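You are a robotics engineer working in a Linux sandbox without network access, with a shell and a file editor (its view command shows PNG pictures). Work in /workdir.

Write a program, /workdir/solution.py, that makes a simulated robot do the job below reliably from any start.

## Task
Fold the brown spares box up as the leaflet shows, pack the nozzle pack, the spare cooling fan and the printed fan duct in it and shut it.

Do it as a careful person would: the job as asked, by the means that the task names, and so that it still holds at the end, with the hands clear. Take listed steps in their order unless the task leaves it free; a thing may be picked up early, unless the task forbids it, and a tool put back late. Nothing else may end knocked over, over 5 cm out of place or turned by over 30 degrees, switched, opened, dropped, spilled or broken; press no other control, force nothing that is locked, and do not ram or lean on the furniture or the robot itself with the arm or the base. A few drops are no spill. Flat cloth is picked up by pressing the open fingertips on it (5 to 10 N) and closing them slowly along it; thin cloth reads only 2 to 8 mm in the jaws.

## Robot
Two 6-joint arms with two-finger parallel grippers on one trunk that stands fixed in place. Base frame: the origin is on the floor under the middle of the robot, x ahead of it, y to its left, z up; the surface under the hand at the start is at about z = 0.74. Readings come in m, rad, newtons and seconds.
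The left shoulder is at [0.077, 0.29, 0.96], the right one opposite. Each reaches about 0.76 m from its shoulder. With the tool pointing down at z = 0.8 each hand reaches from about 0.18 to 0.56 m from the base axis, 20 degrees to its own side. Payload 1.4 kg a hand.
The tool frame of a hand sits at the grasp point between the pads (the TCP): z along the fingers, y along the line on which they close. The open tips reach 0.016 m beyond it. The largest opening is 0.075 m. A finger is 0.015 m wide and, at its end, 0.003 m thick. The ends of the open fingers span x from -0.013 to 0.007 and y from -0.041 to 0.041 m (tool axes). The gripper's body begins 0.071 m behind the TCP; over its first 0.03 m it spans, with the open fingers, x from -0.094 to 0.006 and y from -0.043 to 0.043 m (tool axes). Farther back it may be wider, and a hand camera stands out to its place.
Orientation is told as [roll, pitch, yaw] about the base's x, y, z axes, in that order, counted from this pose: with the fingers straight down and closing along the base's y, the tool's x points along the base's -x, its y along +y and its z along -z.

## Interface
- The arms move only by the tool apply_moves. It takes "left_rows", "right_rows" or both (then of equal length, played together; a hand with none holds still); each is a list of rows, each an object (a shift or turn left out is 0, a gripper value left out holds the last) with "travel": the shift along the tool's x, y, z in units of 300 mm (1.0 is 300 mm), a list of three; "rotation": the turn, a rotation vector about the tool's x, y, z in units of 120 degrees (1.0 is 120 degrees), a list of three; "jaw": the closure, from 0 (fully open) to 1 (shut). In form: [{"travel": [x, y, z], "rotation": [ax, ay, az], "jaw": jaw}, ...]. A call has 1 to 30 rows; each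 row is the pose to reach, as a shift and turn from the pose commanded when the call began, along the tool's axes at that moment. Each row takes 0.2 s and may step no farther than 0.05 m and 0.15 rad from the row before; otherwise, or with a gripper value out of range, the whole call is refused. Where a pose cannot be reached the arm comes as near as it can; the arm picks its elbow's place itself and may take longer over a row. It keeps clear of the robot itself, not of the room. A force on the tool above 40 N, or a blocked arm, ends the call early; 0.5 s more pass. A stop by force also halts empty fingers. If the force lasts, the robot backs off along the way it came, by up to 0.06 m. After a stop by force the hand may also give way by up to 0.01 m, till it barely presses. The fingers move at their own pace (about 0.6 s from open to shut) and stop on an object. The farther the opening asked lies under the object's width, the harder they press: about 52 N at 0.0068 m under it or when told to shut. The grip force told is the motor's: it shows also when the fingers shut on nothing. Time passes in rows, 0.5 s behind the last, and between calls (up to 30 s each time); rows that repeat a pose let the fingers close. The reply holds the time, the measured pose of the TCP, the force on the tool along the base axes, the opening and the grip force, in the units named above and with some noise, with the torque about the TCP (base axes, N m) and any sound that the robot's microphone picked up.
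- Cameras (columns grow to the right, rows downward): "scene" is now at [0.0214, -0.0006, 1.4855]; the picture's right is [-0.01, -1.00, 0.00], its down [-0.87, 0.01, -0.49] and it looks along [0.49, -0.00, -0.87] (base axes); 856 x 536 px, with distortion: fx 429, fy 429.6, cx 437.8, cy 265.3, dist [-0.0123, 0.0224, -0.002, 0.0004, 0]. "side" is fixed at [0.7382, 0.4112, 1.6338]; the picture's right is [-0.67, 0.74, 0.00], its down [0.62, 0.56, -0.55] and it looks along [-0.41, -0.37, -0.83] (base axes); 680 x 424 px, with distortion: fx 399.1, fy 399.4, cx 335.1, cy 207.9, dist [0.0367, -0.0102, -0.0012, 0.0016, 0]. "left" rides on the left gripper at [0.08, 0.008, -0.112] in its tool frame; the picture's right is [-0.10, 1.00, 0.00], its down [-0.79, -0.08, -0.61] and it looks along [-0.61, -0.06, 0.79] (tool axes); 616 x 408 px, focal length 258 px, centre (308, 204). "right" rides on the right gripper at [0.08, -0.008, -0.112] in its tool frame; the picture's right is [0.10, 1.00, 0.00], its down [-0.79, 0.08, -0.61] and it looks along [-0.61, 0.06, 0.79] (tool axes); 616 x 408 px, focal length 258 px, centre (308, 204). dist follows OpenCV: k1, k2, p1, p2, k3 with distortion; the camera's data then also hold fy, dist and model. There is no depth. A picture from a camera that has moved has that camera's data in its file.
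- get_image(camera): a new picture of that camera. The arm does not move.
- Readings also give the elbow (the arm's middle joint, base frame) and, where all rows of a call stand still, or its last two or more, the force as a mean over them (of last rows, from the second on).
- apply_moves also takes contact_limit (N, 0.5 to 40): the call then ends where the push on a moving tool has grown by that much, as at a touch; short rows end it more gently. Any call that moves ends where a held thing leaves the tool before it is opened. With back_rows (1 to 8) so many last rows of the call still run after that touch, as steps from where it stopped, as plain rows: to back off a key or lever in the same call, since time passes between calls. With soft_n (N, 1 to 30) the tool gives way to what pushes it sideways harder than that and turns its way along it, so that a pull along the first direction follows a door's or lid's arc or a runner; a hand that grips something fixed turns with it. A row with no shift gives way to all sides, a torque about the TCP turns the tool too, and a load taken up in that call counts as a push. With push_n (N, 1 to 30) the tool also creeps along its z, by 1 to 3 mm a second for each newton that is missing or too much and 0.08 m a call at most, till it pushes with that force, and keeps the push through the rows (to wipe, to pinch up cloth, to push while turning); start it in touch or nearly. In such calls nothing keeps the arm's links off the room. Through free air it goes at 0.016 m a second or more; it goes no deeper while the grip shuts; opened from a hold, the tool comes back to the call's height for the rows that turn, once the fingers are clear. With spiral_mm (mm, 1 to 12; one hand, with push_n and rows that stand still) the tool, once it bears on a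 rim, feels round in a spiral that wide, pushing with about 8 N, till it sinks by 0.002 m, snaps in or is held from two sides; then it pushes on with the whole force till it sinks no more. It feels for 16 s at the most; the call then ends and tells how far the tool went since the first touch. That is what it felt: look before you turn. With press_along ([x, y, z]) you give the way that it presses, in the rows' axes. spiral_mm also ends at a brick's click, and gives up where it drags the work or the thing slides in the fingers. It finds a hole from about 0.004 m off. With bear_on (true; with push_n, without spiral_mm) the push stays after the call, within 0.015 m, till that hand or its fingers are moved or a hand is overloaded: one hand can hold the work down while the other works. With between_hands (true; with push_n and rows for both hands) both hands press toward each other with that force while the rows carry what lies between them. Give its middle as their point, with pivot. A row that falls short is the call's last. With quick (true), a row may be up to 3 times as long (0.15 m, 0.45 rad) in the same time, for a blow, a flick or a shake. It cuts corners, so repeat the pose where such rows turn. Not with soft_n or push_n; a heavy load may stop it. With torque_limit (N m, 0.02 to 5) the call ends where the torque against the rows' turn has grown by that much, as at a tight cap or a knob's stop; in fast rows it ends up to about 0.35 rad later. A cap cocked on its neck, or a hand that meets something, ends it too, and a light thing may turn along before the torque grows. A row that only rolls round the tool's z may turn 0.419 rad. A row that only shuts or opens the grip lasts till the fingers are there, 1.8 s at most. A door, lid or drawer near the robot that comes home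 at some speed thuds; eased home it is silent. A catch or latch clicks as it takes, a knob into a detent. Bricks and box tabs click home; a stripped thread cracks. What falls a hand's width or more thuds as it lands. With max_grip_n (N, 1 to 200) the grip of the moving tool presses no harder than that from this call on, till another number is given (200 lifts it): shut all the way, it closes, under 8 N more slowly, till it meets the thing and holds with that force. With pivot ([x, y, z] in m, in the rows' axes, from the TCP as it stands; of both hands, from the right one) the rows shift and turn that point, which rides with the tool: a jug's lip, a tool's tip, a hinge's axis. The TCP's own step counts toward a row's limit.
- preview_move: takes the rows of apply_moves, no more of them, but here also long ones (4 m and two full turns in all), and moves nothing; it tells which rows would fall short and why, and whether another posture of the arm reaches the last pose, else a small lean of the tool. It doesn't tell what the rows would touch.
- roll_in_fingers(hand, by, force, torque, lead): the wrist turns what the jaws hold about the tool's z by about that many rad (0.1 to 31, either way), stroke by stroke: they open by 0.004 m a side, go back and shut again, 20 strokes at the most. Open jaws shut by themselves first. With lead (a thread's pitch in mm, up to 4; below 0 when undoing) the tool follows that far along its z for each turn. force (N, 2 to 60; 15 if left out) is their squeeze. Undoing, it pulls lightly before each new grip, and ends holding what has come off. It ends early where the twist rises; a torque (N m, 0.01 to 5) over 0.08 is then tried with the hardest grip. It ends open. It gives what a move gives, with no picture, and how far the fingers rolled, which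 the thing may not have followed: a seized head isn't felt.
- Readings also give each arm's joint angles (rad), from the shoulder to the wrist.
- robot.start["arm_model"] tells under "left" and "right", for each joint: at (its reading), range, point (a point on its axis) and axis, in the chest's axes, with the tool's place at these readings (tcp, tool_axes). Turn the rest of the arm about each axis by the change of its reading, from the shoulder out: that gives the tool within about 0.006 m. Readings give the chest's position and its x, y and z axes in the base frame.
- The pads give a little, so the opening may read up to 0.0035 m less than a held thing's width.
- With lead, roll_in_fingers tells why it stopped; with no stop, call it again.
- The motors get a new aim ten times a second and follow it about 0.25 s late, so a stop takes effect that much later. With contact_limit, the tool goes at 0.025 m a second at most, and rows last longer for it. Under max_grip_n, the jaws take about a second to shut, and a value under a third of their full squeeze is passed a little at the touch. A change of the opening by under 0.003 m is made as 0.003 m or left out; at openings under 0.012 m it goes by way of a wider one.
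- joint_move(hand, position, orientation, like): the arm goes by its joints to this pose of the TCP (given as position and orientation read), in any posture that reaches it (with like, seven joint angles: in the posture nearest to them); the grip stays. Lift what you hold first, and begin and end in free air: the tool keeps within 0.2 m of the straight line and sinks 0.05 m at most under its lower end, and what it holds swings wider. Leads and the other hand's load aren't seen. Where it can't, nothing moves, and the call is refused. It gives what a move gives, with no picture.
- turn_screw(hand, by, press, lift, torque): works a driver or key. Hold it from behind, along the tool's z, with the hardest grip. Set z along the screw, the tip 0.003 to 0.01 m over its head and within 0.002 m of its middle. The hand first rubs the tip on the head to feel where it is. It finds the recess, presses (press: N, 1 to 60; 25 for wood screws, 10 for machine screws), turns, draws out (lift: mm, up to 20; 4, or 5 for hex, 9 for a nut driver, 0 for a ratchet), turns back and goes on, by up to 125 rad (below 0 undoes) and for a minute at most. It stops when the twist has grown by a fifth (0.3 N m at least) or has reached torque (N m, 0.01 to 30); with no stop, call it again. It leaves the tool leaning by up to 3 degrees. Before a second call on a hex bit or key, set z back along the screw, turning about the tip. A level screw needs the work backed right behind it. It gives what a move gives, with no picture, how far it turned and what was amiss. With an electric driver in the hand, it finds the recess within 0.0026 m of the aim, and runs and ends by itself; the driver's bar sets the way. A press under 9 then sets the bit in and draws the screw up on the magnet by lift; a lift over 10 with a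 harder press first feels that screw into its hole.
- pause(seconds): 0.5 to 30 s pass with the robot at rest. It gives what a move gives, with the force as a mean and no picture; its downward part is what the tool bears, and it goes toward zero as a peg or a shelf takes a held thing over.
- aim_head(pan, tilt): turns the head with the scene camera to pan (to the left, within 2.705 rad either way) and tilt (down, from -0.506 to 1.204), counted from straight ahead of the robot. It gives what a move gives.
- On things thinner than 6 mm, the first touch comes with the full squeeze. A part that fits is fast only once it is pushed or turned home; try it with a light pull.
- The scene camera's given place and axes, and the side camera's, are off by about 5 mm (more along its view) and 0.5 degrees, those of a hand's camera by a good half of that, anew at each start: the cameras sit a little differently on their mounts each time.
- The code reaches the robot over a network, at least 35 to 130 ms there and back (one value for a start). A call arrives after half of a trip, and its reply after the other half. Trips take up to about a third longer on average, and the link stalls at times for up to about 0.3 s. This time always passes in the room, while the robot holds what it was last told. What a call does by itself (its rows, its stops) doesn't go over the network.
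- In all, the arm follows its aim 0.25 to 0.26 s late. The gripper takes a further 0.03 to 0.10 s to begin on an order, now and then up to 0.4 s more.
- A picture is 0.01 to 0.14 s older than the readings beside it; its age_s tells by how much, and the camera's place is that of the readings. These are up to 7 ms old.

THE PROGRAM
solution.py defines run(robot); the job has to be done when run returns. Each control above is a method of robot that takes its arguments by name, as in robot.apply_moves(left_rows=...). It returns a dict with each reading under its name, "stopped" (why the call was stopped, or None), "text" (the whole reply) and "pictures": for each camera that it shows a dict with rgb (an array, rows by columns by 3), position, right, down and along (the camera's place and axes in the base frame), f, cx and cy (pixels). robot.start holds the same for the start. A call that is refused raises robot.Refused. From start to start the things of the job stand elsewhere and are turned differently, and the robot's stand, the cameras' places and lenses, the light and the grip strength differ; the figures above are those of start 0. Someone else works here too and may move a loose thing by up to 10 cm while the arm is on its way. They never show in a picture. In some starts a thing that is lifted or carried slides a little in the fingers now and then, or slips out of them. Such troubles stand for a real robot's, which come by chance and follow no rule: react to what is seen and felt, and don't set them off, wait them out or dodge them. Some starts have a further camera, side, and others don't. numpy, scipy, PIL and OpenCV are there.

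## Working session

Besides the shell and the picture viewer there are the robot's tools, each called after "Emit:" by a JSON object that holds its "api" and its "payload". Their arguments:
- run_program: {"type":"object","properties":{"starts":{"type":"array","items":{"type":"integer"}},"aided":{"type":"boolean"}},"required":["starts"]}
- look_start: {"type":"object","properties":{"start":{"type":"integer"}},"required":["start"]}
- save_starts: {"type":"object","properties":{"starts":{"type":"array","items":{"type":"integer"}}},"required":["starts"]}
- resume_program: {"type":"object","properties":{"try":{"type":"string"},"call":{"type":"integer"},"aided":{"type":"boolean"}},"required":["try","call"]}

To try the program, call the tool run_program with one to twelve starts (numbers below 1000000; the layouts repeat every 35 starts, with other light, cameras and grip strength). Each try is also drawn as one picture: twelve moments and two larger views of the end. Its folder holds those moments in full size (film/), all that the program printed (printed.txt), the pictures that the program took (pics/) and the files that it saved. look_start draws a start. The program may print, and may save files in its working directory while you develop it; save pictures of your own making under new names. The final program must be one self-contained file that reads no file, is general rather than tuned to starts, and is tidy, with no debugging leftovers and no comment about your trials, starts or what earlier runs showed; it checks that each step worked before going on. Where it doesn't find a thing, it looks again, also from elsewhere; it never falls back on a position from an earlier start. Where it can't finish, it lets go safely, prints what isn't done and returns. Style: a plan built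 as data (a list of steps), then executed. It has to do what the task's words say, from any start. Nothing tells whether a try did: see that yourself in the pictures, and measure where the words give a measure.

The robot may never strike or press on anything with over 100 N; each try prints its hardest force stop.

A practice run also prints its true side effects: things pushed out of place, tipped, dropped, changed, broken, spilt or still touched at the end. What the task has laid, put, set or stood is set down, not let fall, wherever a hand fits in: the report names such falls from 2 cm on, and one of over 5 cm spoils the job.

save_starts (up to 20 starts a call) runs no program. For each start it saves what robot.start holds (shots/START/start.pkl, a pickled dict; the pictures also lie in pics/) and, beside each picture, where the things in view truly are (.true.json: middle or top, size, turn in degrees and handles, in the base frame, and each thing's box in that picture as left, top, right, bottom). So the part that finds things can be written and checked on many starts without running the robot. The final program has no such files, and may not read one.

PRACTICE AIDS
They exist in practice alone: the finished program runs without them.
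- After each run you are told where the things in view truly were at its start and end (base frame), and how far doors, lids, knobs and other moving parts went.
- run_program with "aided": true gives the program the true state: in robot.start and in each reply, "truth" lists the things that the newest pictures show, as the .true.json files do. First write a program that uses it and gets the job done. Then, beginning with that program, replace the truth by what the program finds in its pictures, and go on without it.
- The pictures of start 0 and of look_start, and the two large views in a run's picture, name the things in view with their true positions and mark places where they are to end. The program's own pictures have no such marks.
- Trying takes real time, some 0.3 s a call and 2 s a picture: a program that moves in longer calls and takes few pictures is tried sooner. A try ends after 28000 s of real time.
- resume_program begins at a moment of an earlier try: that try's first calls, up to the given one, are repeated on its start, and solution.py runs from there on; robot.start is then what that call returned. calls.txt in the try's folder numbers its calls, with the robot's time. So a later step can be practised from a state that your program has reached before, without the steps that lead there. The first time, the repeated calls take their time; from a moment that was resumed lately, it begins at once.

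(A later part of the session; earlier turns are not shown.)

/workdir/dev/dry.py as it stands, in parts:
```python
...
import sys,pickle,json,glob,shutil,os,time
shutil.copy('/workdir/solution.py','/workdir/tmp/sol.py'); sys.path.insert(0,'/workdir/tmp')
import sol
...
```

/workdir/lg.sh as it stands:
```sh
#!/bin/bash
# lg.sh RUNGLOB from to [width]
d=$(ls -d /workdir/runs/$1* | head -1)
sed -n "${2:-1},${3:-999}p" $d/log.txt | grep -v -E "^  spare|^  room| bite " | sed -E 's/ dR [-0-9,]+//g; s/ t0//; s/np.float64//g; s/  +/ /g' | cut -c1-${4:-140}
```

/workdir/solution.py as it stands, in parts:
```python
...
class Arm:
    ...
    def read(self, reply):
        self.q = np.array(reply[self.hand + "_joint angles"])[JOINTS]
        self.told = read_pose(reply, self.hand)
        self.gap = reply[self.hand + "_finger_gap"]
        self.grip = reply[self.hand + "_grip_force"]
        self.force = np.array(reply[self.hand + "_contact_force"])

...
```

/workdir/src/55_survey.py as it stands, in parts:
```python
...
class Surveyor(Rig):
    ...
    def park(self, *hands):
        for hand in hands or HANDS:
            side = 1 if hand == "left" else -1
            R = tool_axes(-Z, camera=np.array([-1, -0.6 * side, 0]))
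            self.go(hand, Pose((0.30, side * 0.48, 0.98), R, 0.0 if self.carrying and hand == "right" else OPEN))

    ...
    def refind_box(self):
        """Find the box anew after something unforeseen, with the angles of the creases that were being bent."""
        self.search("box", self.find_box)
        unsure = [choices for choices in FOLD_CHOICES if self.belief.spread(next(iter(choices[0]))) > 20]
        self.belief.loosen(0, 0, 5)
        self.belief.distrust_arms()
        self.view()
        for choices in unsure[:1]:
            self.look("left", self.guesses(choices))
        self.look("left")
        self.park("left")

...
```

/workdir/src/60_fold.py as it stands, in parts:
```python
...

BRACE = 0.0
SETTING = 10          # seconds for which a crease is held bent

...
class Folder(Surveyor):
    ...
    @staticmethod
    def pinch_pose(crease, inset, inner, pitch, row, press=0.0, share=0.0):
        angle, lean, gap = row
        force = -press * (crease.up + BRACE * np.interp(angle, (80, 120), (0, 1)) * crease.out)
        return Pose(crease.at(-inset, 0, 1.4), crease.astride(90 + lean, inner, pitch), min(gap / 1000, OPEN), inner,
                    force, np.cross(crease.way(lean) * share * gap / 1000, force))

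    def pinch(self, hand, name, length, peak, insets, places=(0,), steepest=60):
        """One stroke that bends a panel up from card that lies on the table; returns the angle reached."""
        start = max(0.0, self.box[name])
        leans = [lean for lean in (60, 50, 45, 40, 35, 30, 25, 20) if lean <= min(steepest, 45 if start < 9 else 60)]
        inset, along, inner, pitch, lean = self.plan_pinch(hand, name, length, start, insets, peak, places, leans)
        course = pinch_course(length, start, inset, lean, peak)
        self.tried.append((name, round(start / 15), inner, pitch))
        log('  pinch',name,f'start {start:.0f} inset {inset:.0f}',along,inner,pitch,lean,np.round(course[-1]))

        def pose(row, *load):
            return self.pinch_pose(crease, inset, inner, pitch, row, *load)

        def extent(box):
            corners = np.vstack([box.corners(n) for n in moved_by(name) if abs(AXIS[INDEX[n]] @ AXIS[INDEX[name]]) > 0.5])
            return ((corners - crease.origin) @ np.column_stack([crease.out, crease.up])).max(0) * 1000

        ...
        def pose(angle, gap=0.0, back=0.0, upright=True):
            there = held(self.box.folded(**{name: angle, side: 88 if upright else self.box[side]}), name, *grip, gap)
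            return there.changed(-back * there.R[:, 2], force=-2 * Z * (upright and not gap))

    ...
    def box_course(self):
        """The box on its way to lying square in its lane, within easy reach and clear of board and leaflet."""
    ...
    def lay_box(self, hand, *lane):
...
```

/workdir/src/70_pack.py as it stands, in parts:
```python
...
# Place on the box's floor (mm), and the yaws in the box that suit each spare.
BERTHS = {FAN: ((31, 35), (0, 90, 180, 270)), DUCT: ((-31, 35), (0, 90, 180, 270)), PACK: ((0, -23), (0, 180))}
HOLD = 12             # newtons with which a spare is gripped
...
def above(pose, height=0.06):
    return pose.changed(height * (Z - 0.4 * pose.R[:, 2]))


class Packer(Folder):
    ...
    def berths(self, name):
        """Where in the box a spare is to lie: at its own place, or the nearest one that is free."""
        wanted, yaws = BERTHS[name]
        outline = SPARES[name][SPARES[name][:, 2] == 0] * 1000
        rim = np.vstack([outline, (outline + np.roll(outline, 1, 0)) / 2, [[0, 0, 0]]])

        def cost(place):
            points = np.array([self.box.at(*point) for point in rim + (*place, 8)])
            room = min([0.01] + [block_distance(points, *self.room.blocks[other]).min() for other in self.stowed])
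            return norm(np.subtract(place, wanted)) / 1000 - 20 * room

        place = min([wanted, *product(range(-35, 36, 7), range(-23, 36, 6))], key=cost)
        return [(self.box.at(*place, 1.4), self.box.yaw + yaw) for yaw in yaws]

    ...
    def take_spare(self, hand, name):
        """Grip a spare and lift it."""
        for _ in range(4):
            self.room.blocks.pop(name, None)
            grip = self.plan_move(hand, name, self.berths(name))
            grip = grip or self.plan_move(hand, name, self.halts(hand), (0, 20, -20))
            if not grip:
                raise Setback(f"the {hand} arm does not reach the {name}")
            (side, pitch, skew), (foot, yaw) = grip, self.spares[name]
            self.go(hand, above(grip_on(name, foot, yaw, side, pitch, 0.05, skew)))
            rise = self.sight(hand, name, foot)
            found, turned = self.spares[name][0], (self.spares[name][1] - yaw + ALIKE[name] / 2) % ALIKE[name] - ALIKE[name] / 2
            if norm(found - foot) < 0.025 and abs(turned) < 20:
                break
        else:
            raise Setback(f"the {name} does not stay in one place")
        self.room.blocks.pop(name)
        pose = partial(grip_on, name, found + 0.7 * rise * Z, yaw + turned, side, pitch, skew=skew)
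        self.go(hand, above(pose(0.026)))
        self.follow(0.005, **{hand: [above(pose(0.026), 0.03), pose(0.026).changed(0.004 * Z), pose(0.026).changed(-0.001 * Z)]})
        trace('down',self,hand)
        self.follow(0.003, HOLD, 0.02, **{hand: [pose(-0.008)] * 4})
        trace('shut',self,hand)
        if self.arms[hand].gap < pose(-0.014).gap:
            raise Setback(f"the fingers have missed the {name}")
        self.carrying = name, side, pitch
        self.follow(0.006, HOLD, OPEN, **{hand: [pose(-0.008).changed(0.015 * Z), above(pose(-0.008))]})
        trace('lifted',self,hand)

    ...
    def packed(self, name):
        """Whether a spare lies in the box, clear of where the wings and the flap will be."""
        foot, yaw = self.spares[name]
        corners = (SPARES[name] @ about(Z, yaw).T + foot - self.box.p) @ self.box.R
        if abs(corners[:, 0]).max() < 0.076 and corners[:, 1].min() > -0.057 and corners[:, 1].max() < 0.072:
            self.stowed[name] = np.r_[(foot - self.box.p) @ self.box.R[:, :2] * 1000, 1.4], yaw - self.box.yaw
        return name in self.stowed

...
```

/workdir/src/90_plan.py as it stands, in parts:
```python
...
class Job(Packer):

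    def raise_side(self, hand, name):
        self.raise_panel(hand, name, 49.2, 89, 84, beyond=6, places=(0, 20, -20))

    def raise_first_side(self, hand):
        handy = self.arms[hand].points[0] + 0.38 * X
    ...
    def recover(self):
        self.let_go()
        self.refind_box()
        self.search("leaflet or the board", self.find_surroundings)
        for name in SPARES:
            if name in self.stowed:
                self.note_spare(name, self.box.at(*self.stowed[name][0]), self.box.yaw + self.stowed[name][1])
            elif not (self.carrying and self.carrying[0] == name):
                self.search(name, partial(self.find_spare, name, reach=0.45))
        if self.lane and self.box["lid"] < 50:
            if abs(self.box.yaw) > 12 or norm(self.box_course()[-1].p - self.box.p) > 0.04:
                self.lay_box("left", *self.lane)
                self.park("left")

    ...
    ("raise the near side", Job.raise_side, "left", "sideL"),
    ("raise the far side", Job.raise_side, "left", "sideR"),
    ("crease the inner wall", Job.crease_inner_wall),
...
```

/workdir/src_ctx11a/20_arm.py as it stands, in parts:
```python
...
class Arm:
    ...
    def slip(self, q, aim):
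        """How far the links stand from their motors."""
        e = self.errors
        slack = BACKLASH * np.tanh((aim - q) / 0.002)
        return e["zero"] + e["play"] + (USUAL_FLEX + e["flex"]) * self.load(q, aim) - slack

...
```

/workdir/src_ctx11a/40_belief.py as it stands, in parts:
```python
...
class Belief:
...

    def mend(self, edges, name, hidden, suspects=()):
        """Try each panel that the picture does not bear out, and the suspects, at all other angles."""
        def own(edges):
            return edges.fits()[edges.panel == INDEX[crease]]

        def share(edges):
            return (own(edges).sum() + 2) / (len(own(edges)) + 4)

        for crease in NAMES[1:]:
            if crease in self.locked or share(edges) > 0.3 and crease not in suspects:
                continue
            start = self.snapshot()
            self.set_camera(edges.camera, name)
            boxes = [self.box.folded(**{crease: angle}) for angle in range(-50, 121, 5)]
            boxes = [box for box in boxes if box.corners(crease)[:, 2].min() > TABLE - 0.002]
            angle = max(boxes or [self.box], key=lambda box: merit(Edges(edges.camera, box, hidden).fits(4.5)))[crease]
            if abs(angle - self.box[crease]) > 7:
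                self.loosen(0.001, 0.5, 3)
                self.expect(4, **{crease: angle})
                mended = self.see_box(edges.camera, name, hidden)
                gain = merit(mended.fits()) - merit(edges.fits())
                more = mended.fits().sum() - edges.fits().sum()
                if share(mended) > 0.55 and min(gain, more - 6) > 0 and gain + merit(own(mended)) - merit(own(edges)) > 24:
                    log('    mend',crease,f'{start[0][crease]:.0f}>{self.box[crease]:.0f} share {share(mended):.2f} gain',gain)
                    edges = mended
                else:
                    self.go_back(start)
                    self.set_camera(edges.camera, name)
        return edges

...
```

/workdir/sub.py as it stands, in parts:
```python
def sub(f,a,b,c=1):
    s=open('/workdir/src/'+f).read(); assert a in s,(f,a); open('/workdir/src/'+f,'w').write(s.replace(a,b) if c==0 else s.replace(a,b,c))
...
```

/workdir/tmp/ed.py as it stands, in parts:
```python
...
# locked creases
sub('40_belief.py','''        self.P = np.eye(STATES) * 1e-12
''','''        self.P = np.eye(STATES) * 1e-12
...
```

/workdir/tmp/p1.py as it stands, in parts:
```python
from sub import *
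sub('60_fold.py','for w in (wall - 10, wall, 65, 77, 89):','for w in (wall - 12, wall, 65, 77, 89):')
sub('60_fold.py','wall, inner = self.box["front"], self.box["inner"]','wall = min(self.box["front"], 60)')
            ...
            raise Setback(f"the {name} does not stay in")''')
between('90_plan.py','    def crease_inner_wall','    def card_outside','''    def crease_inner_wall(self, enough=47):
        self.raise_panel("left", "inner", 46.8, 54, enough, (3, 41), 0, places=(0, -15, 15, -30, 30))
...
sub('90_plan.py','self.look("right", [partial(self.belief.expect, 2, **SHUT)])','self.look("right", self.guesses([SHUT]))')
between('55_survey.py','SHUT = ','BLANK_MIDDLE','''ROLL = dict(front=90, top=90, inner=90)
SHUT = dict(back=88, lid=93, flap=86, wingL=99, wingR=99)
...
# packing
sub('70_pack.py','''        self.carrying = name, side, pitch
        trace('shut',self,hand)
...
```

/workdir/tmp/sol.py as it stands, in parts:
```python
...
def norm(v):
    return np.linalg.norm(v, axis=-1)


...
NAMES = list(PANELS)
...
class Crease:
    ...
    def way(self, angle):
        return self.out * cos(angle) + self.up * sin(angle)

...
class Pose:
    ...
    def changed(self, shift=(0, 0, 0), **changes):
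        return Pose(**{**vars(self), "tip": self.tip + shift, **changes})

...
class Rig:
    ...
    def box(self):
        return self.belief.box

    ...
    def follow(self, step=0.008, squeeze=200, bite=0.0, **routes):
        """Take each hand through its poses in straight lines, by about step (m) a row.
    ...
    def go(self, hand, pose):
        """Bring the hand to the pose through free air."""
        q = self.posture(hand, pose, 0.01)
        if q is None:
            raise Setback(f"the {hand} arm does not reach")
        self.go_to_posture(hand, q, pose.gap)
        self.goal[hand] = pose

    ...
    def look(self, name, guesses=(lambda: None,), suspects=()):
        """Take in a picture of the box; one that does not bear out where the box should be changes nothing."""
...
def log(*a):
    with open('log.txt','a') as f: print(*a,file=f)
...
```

```bash
cd /workdir && ./lg.sh 073 1 100 150 | grep -v look
```

```text
BRACE 0.3
 pinch sideL start 66 inset 43 0 -1 0 25 [160. 25. 21.]
 88 bent l:-54,-1,6 e -10,-1,5 F -8,-1,24 g26/7 | box -7,-5,-0 y-1 sideL=141 bearL=-13 fearL=-13
 90 off l:-44,-1,65 e -0,-1,-0 F -4,-1,0 g57/0 | box -6,-5,1 y-1 sideL=87 fearL=-9 bearL=-9
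BRACE 0.3
 pinch sideL start 88 inset 45 0 -1 0 25 [164. 25. 19.]
 96 bent l:-50,-1,7 e -9,-1,6 F -10,-2,21 g24/7 | box -7,-8,-0 y-1 sideL=147 bearL=-27 fearL=-27
 98 off l:-42,-4,66 e -1,-4,0 F 0,1,-0 g59/0 | box -5,-8,1 y-2 sideL=93 bearL=-34 fearL=-34
BRACE 0.45
 pinch sideL start 93 inset 45 0 1 -30 20 [161. 20. 23.]
105 bent l:-40,-0,9 e 1,-0,7 F -11,1,25 g24/6 | box 4,-5,-0 y0 sideL=154 bearL=-55 fearL=-55
107 off l:-41,-1,65 e 0,-1,-1 F 0,-0,-2 g59/0 | box 6,-5,1 y0 sideL=93 bearL=-34 fearL=-34
BRACE 0.45
 pinch sideL start 93 inset 45 0 1 -30 20 [161. 20. 23.]
113 bent l:-44,-0,8 e -3,-0,7 F -10,0,26 g22/11 | box 0,-7,-0 y-1 sideL=157 bearL=-64 fearL=-64
115 off l:-42,-3,65 e -0,-3,-0 F -1,-1,-2 g59/0 | box 1,-7,1 y-1 sideL=94 bearL=-37 fearL=-37
EXC Setback('the left arm does not reach the sideR') plan_pinch:1517 < pinch:1531 < raise_panel:1585 < raise_side:2149 < f:2425
116 end l:-49,-2,66 e 0,-2,0 F -1,-1,-2 g59/0 | r:-176,-689,239 e -2,3,1 F 0,-1,-1 g75/0 | box -7,-7,1 y-1 
```

```bash
cd /workdir; ./lg.sh 072_start22 186 203 150; echo ...; sed -n 333,380p runs/072_start22/log.txt | sed -E 's/ dR [-0-9,]+//g; s/ t0//; s/  +/ /g' | grep -v -E "room|spare (cool|fan)" | cut -c1-150
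```

```text
 slide ('sideL', 0, 0, 1) 2 1 410,140,741
 mend back 0>20 share 0.71 gain 37.0
 look 225 l 249/301 -3,-3,-0 [9/11] top=-5/6 inner=100/93 back=20/-0
227 grip 2.1 l:-91,5,29 e -2,-1,-3 F 1,-1,-1 g2/54 | box -3,3,1 y1 
228 slid l:-90,-75,30 e -1,2,-2 F 0,2,0 g2/54 | box -3,-79,1 y1 sideL=86
 look 230 l 255/325 -0,-3,0 [7/11] top=-5/6 inner=99/93 back=20/0
230 off l:-88,4,72 e 3,-0,-0 F 0,0,-2 g30/0 | box -2,2,1 y1 sideL=84
== mark 17 call 230 t=742
-- 18 roll the front wall over till its tabs click @230
 pin ((0, 150, 1.4), 180, 15, 0) -2
!! SETBACK the left hand finds no place to hold the box down pin < lock_roll
230 at l:-88,4,72 e 3,-0,-0 F 0,0,-2 g30/0 | r:-114,-622,239 e -1,-1,1 F -0,-2,0 g75/0 | box -2,2,1 y1 
 box 0.84 406,137,740 4
 look 238 l 422/478 -8,-9,-1 [3/8] top=-4/6 inner=99/93
...
416 set r:-30,34,5 e 1,-1,2 F -2,-2,2 g44/14 | box 1,2,-0 y-0 
418 off r:-33,15,93 e -1,-0,-3 F -4,-3,-1 g54/0 | box 1,2,-0 y-0 
 look 420 r 390/594 -0,0,-1 [36/37] 
== mark 26 call 420 t=1299
-- 27 pack the nozzle pack @420
 move nozzle pack 1.05,270.00,-45.00,0.00
 spare nozzle pack 0.85 701,-147,749 68
 range 75,89,95,91,86,79,73,66,59,52 714,-150,741 60
!! SETBACK the right arm does not reach go < take_spare < pack
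422 at l:-112,336,238 e -2,-1,-0 F -1,-0,-1 g75/0 | r:274,-292,92 e 4,4,3 F 1,0,0 g74/0 | box 0,2,-0 y-1 
 box 0.88 414,142,740 1
 look 430 l 413/498 -1,-3,0 [25/26] 
 spare nozzle pack 0.68 703,-155,749 76
 move nozzle pack 1.05,270.00,-45.00,0.00
 spare nozzle pack 0.85 701,-148,749 68
 range 74,90,95,90,85,79,72,65,58,51 714,-152,741 60
!! SETBACK the right arm does not reach go < take_spare < pack
435 at l:-115,339,239 e -3,2,1 F -1,-0,0 g75/0 | r:270,-292,89 e -1,5,-0 F -10,-5,-1 g74/0 | box 0,2,-0 y-0 
 box 0.88 413,143,740 0
 look 442 l 412/493 -1,-2,1 [25/25] 
 spare nozzle pack 0.68 703,-155,749 76
 move nozzle pack 1.05,270.00,-45.00,0.00
 spare nozzle pack 0.82 697,-149,749 68
 range 79,92,93,89,83,77,70,63,57,50 710,-152,741 60
!! SETBACK the right arm does not reach go < take_spare < pack
447 at l:-113,337,240 e -2,1,1 F 0,-0,-2 g75/0 | r:269,-292,89 e -0,6,0 F -11,-5,-0 g74/0 | box -0,1,-0 y-0 
 box 0.87 414,144,740 0
 look 454 l 411/494 -1,-1,-1 [26/26] 
 spare nozzle pack 0.68 702,-155,749 76
 move nozzle pack 1.05,270.00,-45.00,0.00
 spare nozzle pack 0.84 700,-150,749 68
 range 75,90,95,90,84,78,71,64,58,51 713,-153,741 64
461 down r:285,-305,13 e -10,-4,8 F -1,0,2 g74/0 | box -1,1,-0 y-1 
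462 shut r:286,-305,14 e -9,-5,8 F -2,-1,2 g58/8 | box -1,1,-0 y-1 
463 lifted r:274,-298,85 e -7,-5,2 F -4,-2,-1 g58/7 | box -1,1,-0 y-1 
 mend flap 53>121 share 0.67 gain 23.5
 look 465 r 221/356 0,3,1 [4/6] 
466 set r:1,-21,11 e 1,2,8 F 1,-0,3 g58/8 | box -1,2,-0 y-0 
468 off r:0,-40,95 e 0,-1,-3 F 0,2,-1 g68/0 | box -1,2,-0 y-0 
 look 470 r 362/587 1,-1,-1 [35/36] flap=122/57
 spare nozzle pack 0.72 422,126,740 4
== mark 27 call 470 t=1416
-- 28 shut the lid @470
 sweep (-1, -15) 0.3156651281040628
```

```bash
cd /workdir && ./lg.sh 072_start47 1 500 150 | sed -n '/^-- 26 /,/^-- 27 /p'; ./lg.sh 072_start59 1 500 150 | sed -n '/^-- 16 /,/^-- 17 /p'; grep -n "40 N" runs/072_*/log.txt | cut -c1-90
```

```text
-- 26 pack the fan duct @446
 move fan duct 1.37,270.00,-30.00,0.00
 range 66,67,68,70,73,74,74,73,69,64 563,-111,757 56
450 down r:135,-243,17 e -1,1,2 F -1,-0,1 g54/0 | box -2,8,-1 y0 
451 shut r:134,-244,14 e -2,-0,-2 F 1,2,1 g29/14 | box -2,8,-1 y0 
452 lifted r:126,-238,96 e -0,-1,-1 F 6,4,-1 g29/14 | box -2,8,-1 y0 
 look 455 r 201/280 0,-0,1 [28/39] 
456 set r:-30,21,7 e 1,0,5 F -0,-0,4 g29/14 | box -2,8,-1 y0 bearL=89
458 off r:-31,9,97 e -0,2,-2 F -0,1,-0 g39/0 | box -2,8,-1 y0 
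 look 460 r 386/600 -0,-1,-1 [31/37] 
 move fan duct 1.38,270.00,-30.00,0.00
 mend bearL 92>51 share 0.57 gain 14.5
 look 463 r 399/593 -0,0,-0 [31/37] bearL=51/88
465 down r:-24,35,4 e 5,-0,4 F 4,5,-0 g54/0 | box -2,8,-1 y0 
466 shut r:-26,37,4 e 2,2,2 F 2,2,1 g34/15 | box -0,9,-1 y0 
467 lifted r:-30,23,78 e -2,-1,-4 F 1,-0,-1 g34/14 | box -0,9,-1 y0 
 look 469 r 348/480 -1,-0,1 [0/0] bearL=51/88
470 set r:-47,35,5 e -2,0,3 F -4,-5,1 g34/15 | box -1,11,-1 y-2 bearL=86
472 off r:-57,36,101 e 2,1,2 F -1,-1,-1 g44/0 | box -4,14,-1 y-4 back=45
 reseat 298 406 -0,3,0
 look 474 r 406/581 8,-11,0 [24/37] bearL=51/86
== mark 26 call 474 t=1493
-- 27 pack the nozzle pack @474
-- 16 raise the front wall @232
 pinch front start 0 inset 12 -15 1 0 45 [56. 45. 63.]
 look 234 l 232/355 -4,-6,0 [13/25] top=0/8 inner=108/92
 >> 237 stopped in row 7 (left hand): the force on the tool passed its limit at 40 N (the readings are from after the stop); the commanded pose is now
238 off l:-15,-56,80 e 0,2,-6 F 1,1,-1 g75/0 | box 3,7,1 y0 inner=92
 look 239 l 201/245 -0,-3,0 [26/26] top=-5/8 inner=104/92
 pinch front start 4 inset 13 -15 1 -15 45 [56. 43. 63.]
 look 242 l 310/363 -2,-4,1 [13/14] top=-12/8 inner=111/92
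245 bent l:-14,-63,8 e 1,-6,7 F -1,1,26 g60/5 | box -0,1,-0 y0 front=54 top=11
 >> 247 stopped in row 2 (left hand): the force on the tool passed its limit at 40 N (the readings are from after the stop); the commanded pose is now
248 off l:-20,-53,83 e -5,4,-7 F 4,0,-0 g75/0 | box 2,6,1 y0 inner=93 top=8 front=25
 look 249 l 301/400 -2,-4,1 [28/50] top=-13/8 inner=111/93
 pinch front start 27 inset 17 -20 1 0 50 [89. 47. 53.]
 look 252 l 365/450 -0,-1,0 [33/45] top=-13/8 inner=110/93
 >> 255 stopped in row 11 (left hand): the held thing left the tool; the commanded pose is now the measured one
256 off l:-21,-47,82 e -1,5,-11 F -0,-0,-2 g75/0 | box -3,11,1 y0 fearL=84 front=40 sideL=82
 look 257 l 254/323 4,-8,2 [32/44] top=-15/7 inner=111/93
 pinch front start 44 inset 22 -15 1 0 50 [90. 30. 47.]
 look 260 l 256/360 -0,-1,-1 [23/37] top=-14/7 inner=111/93
263 bent l:-16,-50,5 e -1,-3,3 F 0,-1,25 g44/11 | box 0,2,-0 y-0 front=89 inner=91 fearL=90
265 off l:-16,-50,83 e -1,-3,-0 F 0,0,-1 g71/0 | box 0,2,1 y-0 front=51
 look 266 l 233/303 -0,0,0 [20/29] top=-15/7 inner=109/91
== mark 16 call 266 t=915
-- 17 lay the box between the arms @266
runs/072_start22/log.txt:168:    >> 204 stopped in row 10 (left hand): the force on the to
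runs/072_start59/log.txt:192:    >> 237 stopped in row 7 (left hand): the force on the too
runs/072_start59/log.txt:199:    >> 247 stopped in row 2 (left hand): the force on the too
```

```bash
cd /workdir && grep -A1 "  mend" runs/07[12]_*/log.txt | grep -v "^--" | sed -E 's/runs\/(07.)_start([0-9]+)\/log.txt[-:]/\1_\2/; s/  +/ /g' | awk '/mend/{m=m " " $0; next} {sub(/^[0-9_]+ /,""); print m " => " $0; m=""}' | cut -c1-170; grep -E "spare (fan duct|nozzle|cooling).*,740 " runs/072_start{47,35,54,59,22}/log.txt | cut -c10-90
```

```text
 071_13 mend front 25>26 share 0.80 gain 45.0 => look 232 l 275/355 3,-1,1 [46/56] front=26/20
 071_13 mend flap 62>35 share 0.56 gain 18.5 => look 427 r 209/282 -1,-1,0 [11/20] 
 071_13 mend flap 56>117 share 0.67 gain 35.0 => look 465 r 262/385 -0,-2,-2 [0/0] 
 071_13 mend flap 117>58 share 0.79 gain 106.0 => look 472 r 331/494 -2,2,-0 [30/35] 
 071_14 mend top 0>9 share 0.80 gain 52.0 => look 157 l 145/236 4,-2,-0 [57/69] top=9/1
 071_14 mend fearR 89>75 share 0.86 gain 29.0 => look 225 l 207/216 -0,-37,0 [88/90] 
 071_14 mend inner 94>29 share 0.60 gain 97.0 => look 295 l 319/367 3,2,1 [0/2] 
 071_14 mend flap 63>121 share 0.72 gain 39.0 => look 501 r 266/369 0,0,-0 [4/6] 
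 071_14 mend flap 121>-53 share 0.63 gain 55.5 => look 506 r 419/619 0,-1,-0 [33/37] flap=-53/62
 071_14 mend flap -55>62 share 0.75 gain 62.0 => look 508 r 318/476 -0,-1,-1 [24/32] 
 071_18 mend bearL -2>-0 share 0.64 gain 18.5 => look 131 l 209/311 -0,-0,-1 [35/35] 
 071_2 mend sideL 83>28 share 0.71 gain 19.5 => look 222 l 230/293 3,2,-0 [35/46] sideL=28/84
 071_2 mend bearL 95>120 share 0.65 gain 34.5 => look 224 l 267/342 -2,-3,0 [24/51] sideL=27/84 bearL=120/92 top=-8/1 inner=101/93
 071_2 mend sideL 31>84 share 0.60 gain 67.5 071_2 mend bearL 118>91 share 0.84 gain 33.0 => look 237 l 291/345 1,-2,0 [6/6] top=-8/1
 071_22 mend bearR 2>-11 share 0.73 gain 34.5 => look 59 l 241/274 -0,-0,-0 [66/76] 
 071_22 mend sideL 84>56 share 0.60 gain 19.5 => look 112 l 117/144 -3,-1,-1 [61/62] sideL=56/83
 071_22 mend fearL -0>-1 share 0.81 gain 42.5 => look 120 l 176/243 -1,-4,0 [60/62] 
 071_6 mend flap 86>115 share 0.93 gain 57.0 => look 473 r 426/534 2,6,-1 [0/0] flap=115/87
 072_22 mend sideL 86>99 share 0.61 gain 22.5 => look 215 l 220/266 1,-3,0 [24/28] sideL=99/84 top=-5/6 inner=101/93
 072_22 mend back 0>20 share 0.71 gain 37.0 => look 225 l 249/301 -3,-3,-0 [9/11] top=-5/6 inner=100/93 back=20/-0
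 072_22 mend inner 100>29 share 0.56 gain 66.0 => look 245 l 286/341 1,1,0 [0/2] 
 072_22 mend top -4>70 share 0.64 gain 35.5 => look 248 r 103/161 -4,-3,1 [3/20] top=70/6 inner=31/93
 072_22 mend flap 53>121 share 0.67 gain 23.5 => look 465 r 221/356 0,3,1 [4/6] 
 072_22 mend flap 121>55 share 0.77 gain 77.0 => look 472 r 295/465 1,-0,-1 [21/27] 
 072_35 mend top 0>8 share 0.60 gain 36.5 => look 122 l 153/187 -1,-0,-1 [62/63] top=8/0
 072_35 mend wingL 101>85 share 0.69 gain 19.5 => look 386 l 122/178 1,-1,-1 [0/0] wingL=85/101
 072_47 mend bearL 92>51 share 0.57 gain 14.5 => look 463 r 399/593 -0,0,-0 [31/37] bearL=51/88
 072_47 mend bearL 51>89 share 0.65 gain 23.0 => look 488 r 407/600 2,-2,-0 [25/37] 
 072_50 mend bearL -18>-1 share 0.85 gain 39.0 => look 172 l 201/243 -1,-1,-1 [52/66] 
 072_54 mend fearL 89>2 share 0.58 gain 47.5 => look 286 l 268/377 2,1,-0 [6/16] fearL=2/92 top=-9/2
 072_54 mend flap 86>67 share 0.71 gain 18.0 => look 545 r 412/539 8,-4,-2 [0/0] flap=67/87
 072_59 mend flap 66>55 share 0.70 gain 21.5 => look 452 r 150/211 1,-0,1 [18/24] flap=55/63
 072_59 mend flap 65>126 share 0.71 gain 37.5 => look 465 r 247/344 0,0,0 [0/0] 
start47/log.txt:  spare cooling fan 0.74 441,170,740 76
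start47/log.txt:  spare fan duct 0.79 378,185,740 180
start47/log.txt:  spare fan duct 0.79 378,185,740 180
start47/log.txt:  spare fan duct 0.95 371,170,740 92
start47/log.txt:  spare nozzle pack 0.62 410,109,740 172
start35/log.txt:  spare cooling fan 0.83 424,188,740 88
start35/log.txt:  spare fan duct 0.91 357,173,740 180
start35/log.txt:  spare nozzle pack 0.84 393,119,740 4
start54/log.txt:  spare cooling fan 0.79 467,184,740 0
start54/log.txt:  spare fan duct 0.92 402,178,740 92
start54/log.txt:  spare nozzle pack 0.63 438,106,740 0
start59/log.txt:  spare cooling fan 0.75 490,191,740 0
start59/log.txt:  spare fan duct 0.90 422,176,740 88
start59/log.txt:  spare nozzle pack 0.80 456,133,740 4
start22/log.txt:  spare cooling fan 0.82 449,185,740 80
start22/log.txt:  spare fan duct 0.88 386,185,740 272
start22/log.txt:  spare nozzle pack 0.72 422,126,740 4
```

```bash
cd /workdir && python3 - <<'EOF'
from sub import *
sub('60_fold.py','BRACE = 0.0\n','')
sub('60_fold.py','''    def pinch_pose(crease, inset, inner, pitch, row, press=0.0, share=0.0):
        angle, lean, gap = row
        force = -press * (crease.up + BRACE * np.interp(angle, (80, 120), (0, 1)) * crease.out)
''','''    def pinch_pose(crease, inset, inner, pitch, row, press=0.0, share=0.0, brace=0.0):
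        """The hand presses (N), with a share of that on the outer finger, and braces inward so as not to slip."""
        angle, lean, gap = row
        force = -press * (crease.up + np.interp(angle, (80, 120), (0, brace)) * crease.out)
''')
sub('60_fold.py','''        self.tried.append((name, round(start / 15), inner, pitch))
''','''        brace = min(0.3, 0.1 * sum(way[0] == name and way[1] > 4 for way in self.tried))
        self.tried.append((name, round(start / 15), inner, pitch))
''')
sub('60_fold.py','return self.pinch_pose(crease, inset, inner, pitch, row, *load)','return self.pinch_pose(crease, inset, inner, pitch, row, *load, brace=brace)')
sub('60_fold.py',"log('  pinch',name,f'start {start:.0f} inset {inset:.0f}',","log('  pinch',name,f'start {start:.0f} inset {inset:.0f} b{brace:.1f}',")
sub('40_belief.py','''    def mend(self, edges, name, hidden, suspects=()):
        """Try each panel that the picture does not bear out, and the suspects, at all other angles."""''','''    def mend(self, edges, name, hidden, suspects):
        """Try the suspect panel, or those of several that the picture does not bear out, at all other angles."""''')
sub('40_belief.py','''        for crease in NAMES[1:]:
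            if crease in self.locked or share(edges) > 0.3 and crease not in suspects:''','''        for crease in suspects:
            if crease in self.locked or len(suspects) > 1 and share(edges) > 0.3:''')
sub('55_survey.py','''        self.look("left")
        self.park("left")''','''        self.look("left", suspects=NAMES[1:])
        self.park("left")''')
sub('70_pack.py','PACK: ((0, -23), (0, 180))','PACK: ((0, -19), (0, 180))')
sub('70_pack.py','range(-23, 36, 6)','range(-19, 36, 6)')
sub('70_pack.py','corners[:, 1].max() < 0.072','corners[:, 1].max() < 0.082')
sub('70_pack.py','''        self.go(hand, above(pose(0.026)))
        self.follow(0.005, **{hand: [above(pose(0.026), 0.03), pose(0.026).changed(0.004 * Z), pose(0.026).changed(-0.001 * Z)]})''','''        wide = pose(0.026)
        self.follow(0.005, **{hand: [above(wide), above(wide, 0.03), wide.changed(0.004 * Z), wide.changed(-0.001 * Z)]})''')
sub('90_plan.py','''    ("raise the far side", Job.raise_side, "left", "sideR"),''','''    ("raise the far side", Job.raise_side, "left", "sideR"),''')
sub('90_plan.py','''    def raise_side(self, hand, name):
''','''    def raise_side(self, hand, name):
        if self.box[name] < 25:
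            self.lay_box(hand, *self.lane)
''')
sub('90_plan.py','''            if abs(self.box.yaw) > 12 or norm(self.box_course()[-1].p - self.box.p) > 0.04:''','''            if abs(self.box.yaw) > 12 or (abs(self.box_course()[-1].p - self.box.p) > (0.02, 0.04, 1)).any():''')
EOF
cat src/20_arm.py | sed -n 1,57p; cat src/45_room.py
```

```text
# ---------------------------------------------------------------- arms

JOINTS = [0, 1, 3, 4, 5, 6]                       # of the seven told, the third is fixed
SERVO = np.array([80, 80, 80, 10, 10, 10.0])      # N m per rad
REACH = 0.016                                     # fingertips beyond the TCP
OPEN = 0.075

# What is estimated of an arm, with its spread at the outset.
ERRORS = {
    "zero": np.radians([1.5, 1.5, 1.5, 2, 2, 2]),                 # joint zeros
    "foot": np.array([0.007, 0.007, 0.005, 0.01, 0.01, 0.01]),    # place of the arm's foot
    "mount": np.array([0.003, 0.003, 0.003, 0.006, 0.006, 0.006]),  # hand camera
    "flex": np.array([1e-6, 0.0007, 0.0015, 0.004, 0.006, 1e-6]),   # rad per N m between motor and link
    "play": np.array([0.002, 0.0015, 0.0015, 0.003, 0.004, 0.004]),  # the rest, valid near one posture
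}
USUAL_FLEX = np.array([0.001, 0.001, 0.0012, 0.012, 0.012, 0.012])
FRICTION = np.array([0.0032, 0.0062, 0.0055, 0.004, 0.0038, 0.0038])    # rad by which a joint trails
BACKLASH = np.array([0.003, 0, 0, 0, 0.001, 0.0005])


def damped(J, error):
    """A bounded least-squares step of the joints."""
    step = np.linalg.solve(J.T @ J + 5e-5 * np.eye(6), J.T @ error)
    return step * 0.4 / max(0.4, abs(step).max())


class Arm:
    """Kinematics of one arm, as read and as it truly is."""

    def __init__(self, hand, start):
        model, chest = start["arm_model"][hand], np.array(start["chest position"], float)
        self.hand = hand
        self.rest = np.array(model["at"])[JOINTS]
        self.limits = np.array(model["range"])[JOINTS].T
        self.points = np.array(model["point"])[JOINTS] + chest
        self.axes = unit(np.array(model["axis"])[JOINTS])
        self.tcp, self.tool = np.array(model["tcp"]) + chest, squared_up(model["tool_axes"])
        self.skews = np.array([skew(a) for a in self.axes])
        self.errors = {name: np.zeros(6) for name in ERRORS}
        p, R = read_pose(start, hand)
        camera = Camera(start["pictures"][hand])
        self.eye, self.eye_axes = R.T @ (camera.p - p), R.T @ camera.R
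        self.read(start)
        self.aim_here()
        self.adrift = False          # a stop leaves the commanded pose known only roughly

    def read(self, reply):
        self.q = np.array(reply[self.hand + "_joint angles"])[JOINTS]
        self.told = read_pose(reply, self.hand)
        self.gap = reply[self.hand + "_finger_gap"]
        self.grip = reply[self.hand + "_grip_force"]
        self.force = np.array(reply[self.hand + "_contact_force"])

    def aim_here(self):
        self.wanted, self.lead = self.q.copy(), np.zeros(6)
        self.aim, self.aim_pose = self.q.copy(), self.told

# ---------------------------------------------------------------- keeping clear

def hand_balls():
    """Balls that fill the hand: centre with the jaws shut, side that it opens to, radius."""
    rows = []
    for depth in (0.0015, 0.007, 0.013, 0.020, 0.027, 0.035, 0.044, 0.054, 0.064, 0.074):
        r = np.interp(depth, (0, 0.026, 0.046, 0.066), (0.003, 0.007, 0.015, 0.024)) / 2
        for x in np.linspace(0.007 - r, r - 0.005 - 0.93 * depth, 2 + int(depth / 0.016)):
            rows += [(x, side * r, REACH - depth, side, r) for side in (-1, 1)]
    rows += [(x, y, -0.087, 0, 0.017) for x in (-0.079, -0.056, -0.032, -0.009) for y in (-0.03, 0, 0.03)]
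    rows += [(-0.044, 0, -0.115, 0, 0.033), (-0.044, 0, -0.15, 0, 0.033)]
    rows += [(0.08, 0, -0.112, 0, 0.022), (0.045, 0, -0.122, 0, 0.012), (0.015, 0, -0.122, 0, 0.012)]
    rows = np.array(rows)
    return rows[:, :3], rows[:, 3], rows[:, 4]


HAND_BALLS, HAND_SIDES, HAND_RADII = hand_balls()
RADII = np.r_[HAND_RADII, 0.036, 0.036, np.full(9, 0.045)]
FINGER_BALLS = np.r_[HAND_SIDES != 0, np.zeros(11, bool)]


def balls(arm, q, gap):
    """Centres of the balls that fill hand and arm."""
    p, R, at, axes = arm.true_chain(q)
    hand = (HAND_BALLS + np.outer(HAND_SIDES, Y) * gap / 2) @ R.T + p
    return np.vstack([hand, at[4], at[4] + 0.025 * axes[4], np.linspace(at[3], at[2], 6),
                      np.linspace(at[2], at[1], 5)[1:4]])


def block_distance(points, middle, axes, half):
    beyond = abs((points - middle) @ axes) - half
    return norm(np.maximum(beyond, 0)) + np.minimum(beyond.max(-1), 0)


TRUNK = np.array([-0.037, 0, 0.437]), np.eye(3), np.array([0.2, 0.42, 0.437])
LEAFLET_SIZE, LEAFLET_LEAN = np.array([0.006, 0.42, 0.297]), 30


def leaflet_block(x, y, yaw):
    """The leaflet, from the middle of its foot."""
    axes = about(Z, yaw) @ about(Y, LEAFLET_LEAN)
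    return np.array([x, y, TABLE]) + axes[:, 2] * LEAFLET_SIZE[2] / 2, axes, LEAFLET_SIZE / 2


class Room:
    """What the arms have to keep clear of."""

    def __init__(self, arms):
        self.arms, self.blocks = arms, {"trunk": TRUNK}
        self.dice = np.random.default_rng(0)
        self.laden = None      # the hand that holds a spare

    def clearance(self, hand, q, gap, box=None, other=None):
        """Least room round the arm; without a box, the fingers may touch the table."""
        points = balls(self.arms[hand], q, gap)
        room = points[:, 2] - TABLE + (FINGER_BALLS if box is None else 0)
        for block in self.blocks.values():
            room = np.minimum(room, block_distance(points, *block))
        if box is not None:
            room = np.minimum(room, box.distance(points))
        if other is not None:
            room = np.minimum(room, (norm(points[:, None] - other) - RADII).min(1) - 0.015)
        return (room - RADII).min()

    def route(self, hand, first, last, gap, box, other, margin=0.025):
        """Postures that lead from first to last through free air."""
        arm = self.arms[hand]
        ends = [self.clearance(hand, q, gap, box, other) - 0.002 for q in (first, last)]

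        def free(a, b):
            for share in self.dice.permutation(np.linspace(0, 1, int(abs(b - a).max() / 0.03) + 2)):
                q = a + (b - a) * share
                wanted = min(margin, *(room + 0.03 * abs(q - end).max() for room, end in zip(ends, (first, last))))
                if self.clearance(hand, q, gap, box, other) < wanted:
                    return False
            return True

        def raised(q, lift):
            p, R = arm.true_chain(q)[:2]
            return arm.solve(p + lift, R, q, 0.15)[0]

        if free(first, last):
            return [last]
        for attempt in range(60):
            lifts = Z * (0.04 + 0.02 * min(attempt, 6)) + self.dice.normal(size=(2, 3)) * 0.05 * (attempt > 4)
            a, b = raised(first, lifts[0]), raised(last, lifts[1])
            middle = raised((a + b) / 2, Z * 0.05 + self.dice.normal(size=3) * 0.06) if attempt > 15 else (a + b) / 2
            if free(first, a) and free(b, last) and free(a, middle) and free(middle, b):
                return [a, middle, b, last]
        raise Setback(f"the {hand} arm finds no free way")

    def hides(self, eye, points):
        """Which points an arm hides from the eye."""
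        hidden = np.zeros(len(points), bool)
        length = norm(points - eye)
        rays = (points - eye) / length[:, None]
        for hand, arm in self.arms.items():
            centres = np.vstack([balls(arm, arm.q, arm.gap), arm.pose()[0]]) - eye
            radii = np.r_[RADII, arm.gap / 2 * (hand == self.laden)]
            ahead = rays @ centres.T
            inside = norm(centres) ** 2 - ahead ** 2 < (1.2 * radii + 0.004 * (radii > 0)) ** 2
            hidden |= (inside & (ahead > radii) & (ahead < length[:, None]) & (norm(centres) > 1.6 * radii)
                       & (norm(centres) > 0.045)).any(1)
        return hidden
```

```bash
cd /workdir && grep -n "brace" src/60_fold.py | cut -c1-150 && cat > final.py <<'EOF'
#!/usr/bin/env python3
"""final.py [out]: src/* without the dev calls -> solution.py"""
import glob,re,sys,ast
text=''.join(open(f).read() for f in sorted(glob.glob('/workdir/src/*.py')))
lines=[l for l in text.split('\n') if not re.match(r'\s*(log|trace|seen_log|setback_log)\(',l)]
text=re.sub(r'\n{4,}','\n\n\n','\n'.join(lines)).rstrip()+'\n'
ast.parse(text); open(sys.argv[1] if len(sys.argv)>1 else '/workdir/solution.py','w').write(text)
print(len(text.split('\n')),'lines; longest',max(map(len,text.split('\n'))),'; over 120:',sum(len(l)>120 for l in text.split('\n')))
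EOF
chmod +x final.py; ./final.py tmp/fin.py; python3 -m pyflakes tmp/fin.py 2>&1 | head; ./build.sh exp/e8.py; cat exp/e8.py
```

```text
75:    def pinch_pose(crease, inset, inner, pitch, row, press=0.0, share=0.0, brace=0.0):
76:        """The hand presses (N), with a share of that on the outer finger, and braces inward so as not to slip."""
78:        force = -press * (crease.up + np.interp(angle, (80, 120), (0, brace)) * crease.out)
88:        brace = min(0.3, 0.1 * sum(way[0] == name and way[1] > 4 for way in self.tried))
90:        log('  pinch',name,f'start {start:.0f} inset {inset:.0f} b{brace:.1f}',along,inner,pitch,lean,np.round(course[-1]))
93:            return self.pinch_pose(crease, inset, inner, pitch, row, *load, brace=brace)
2258 lines; longest 139 ; over 120: 25
python3.13: No module named pyflakes
run=runner(lambda rig:steps(rig))
```

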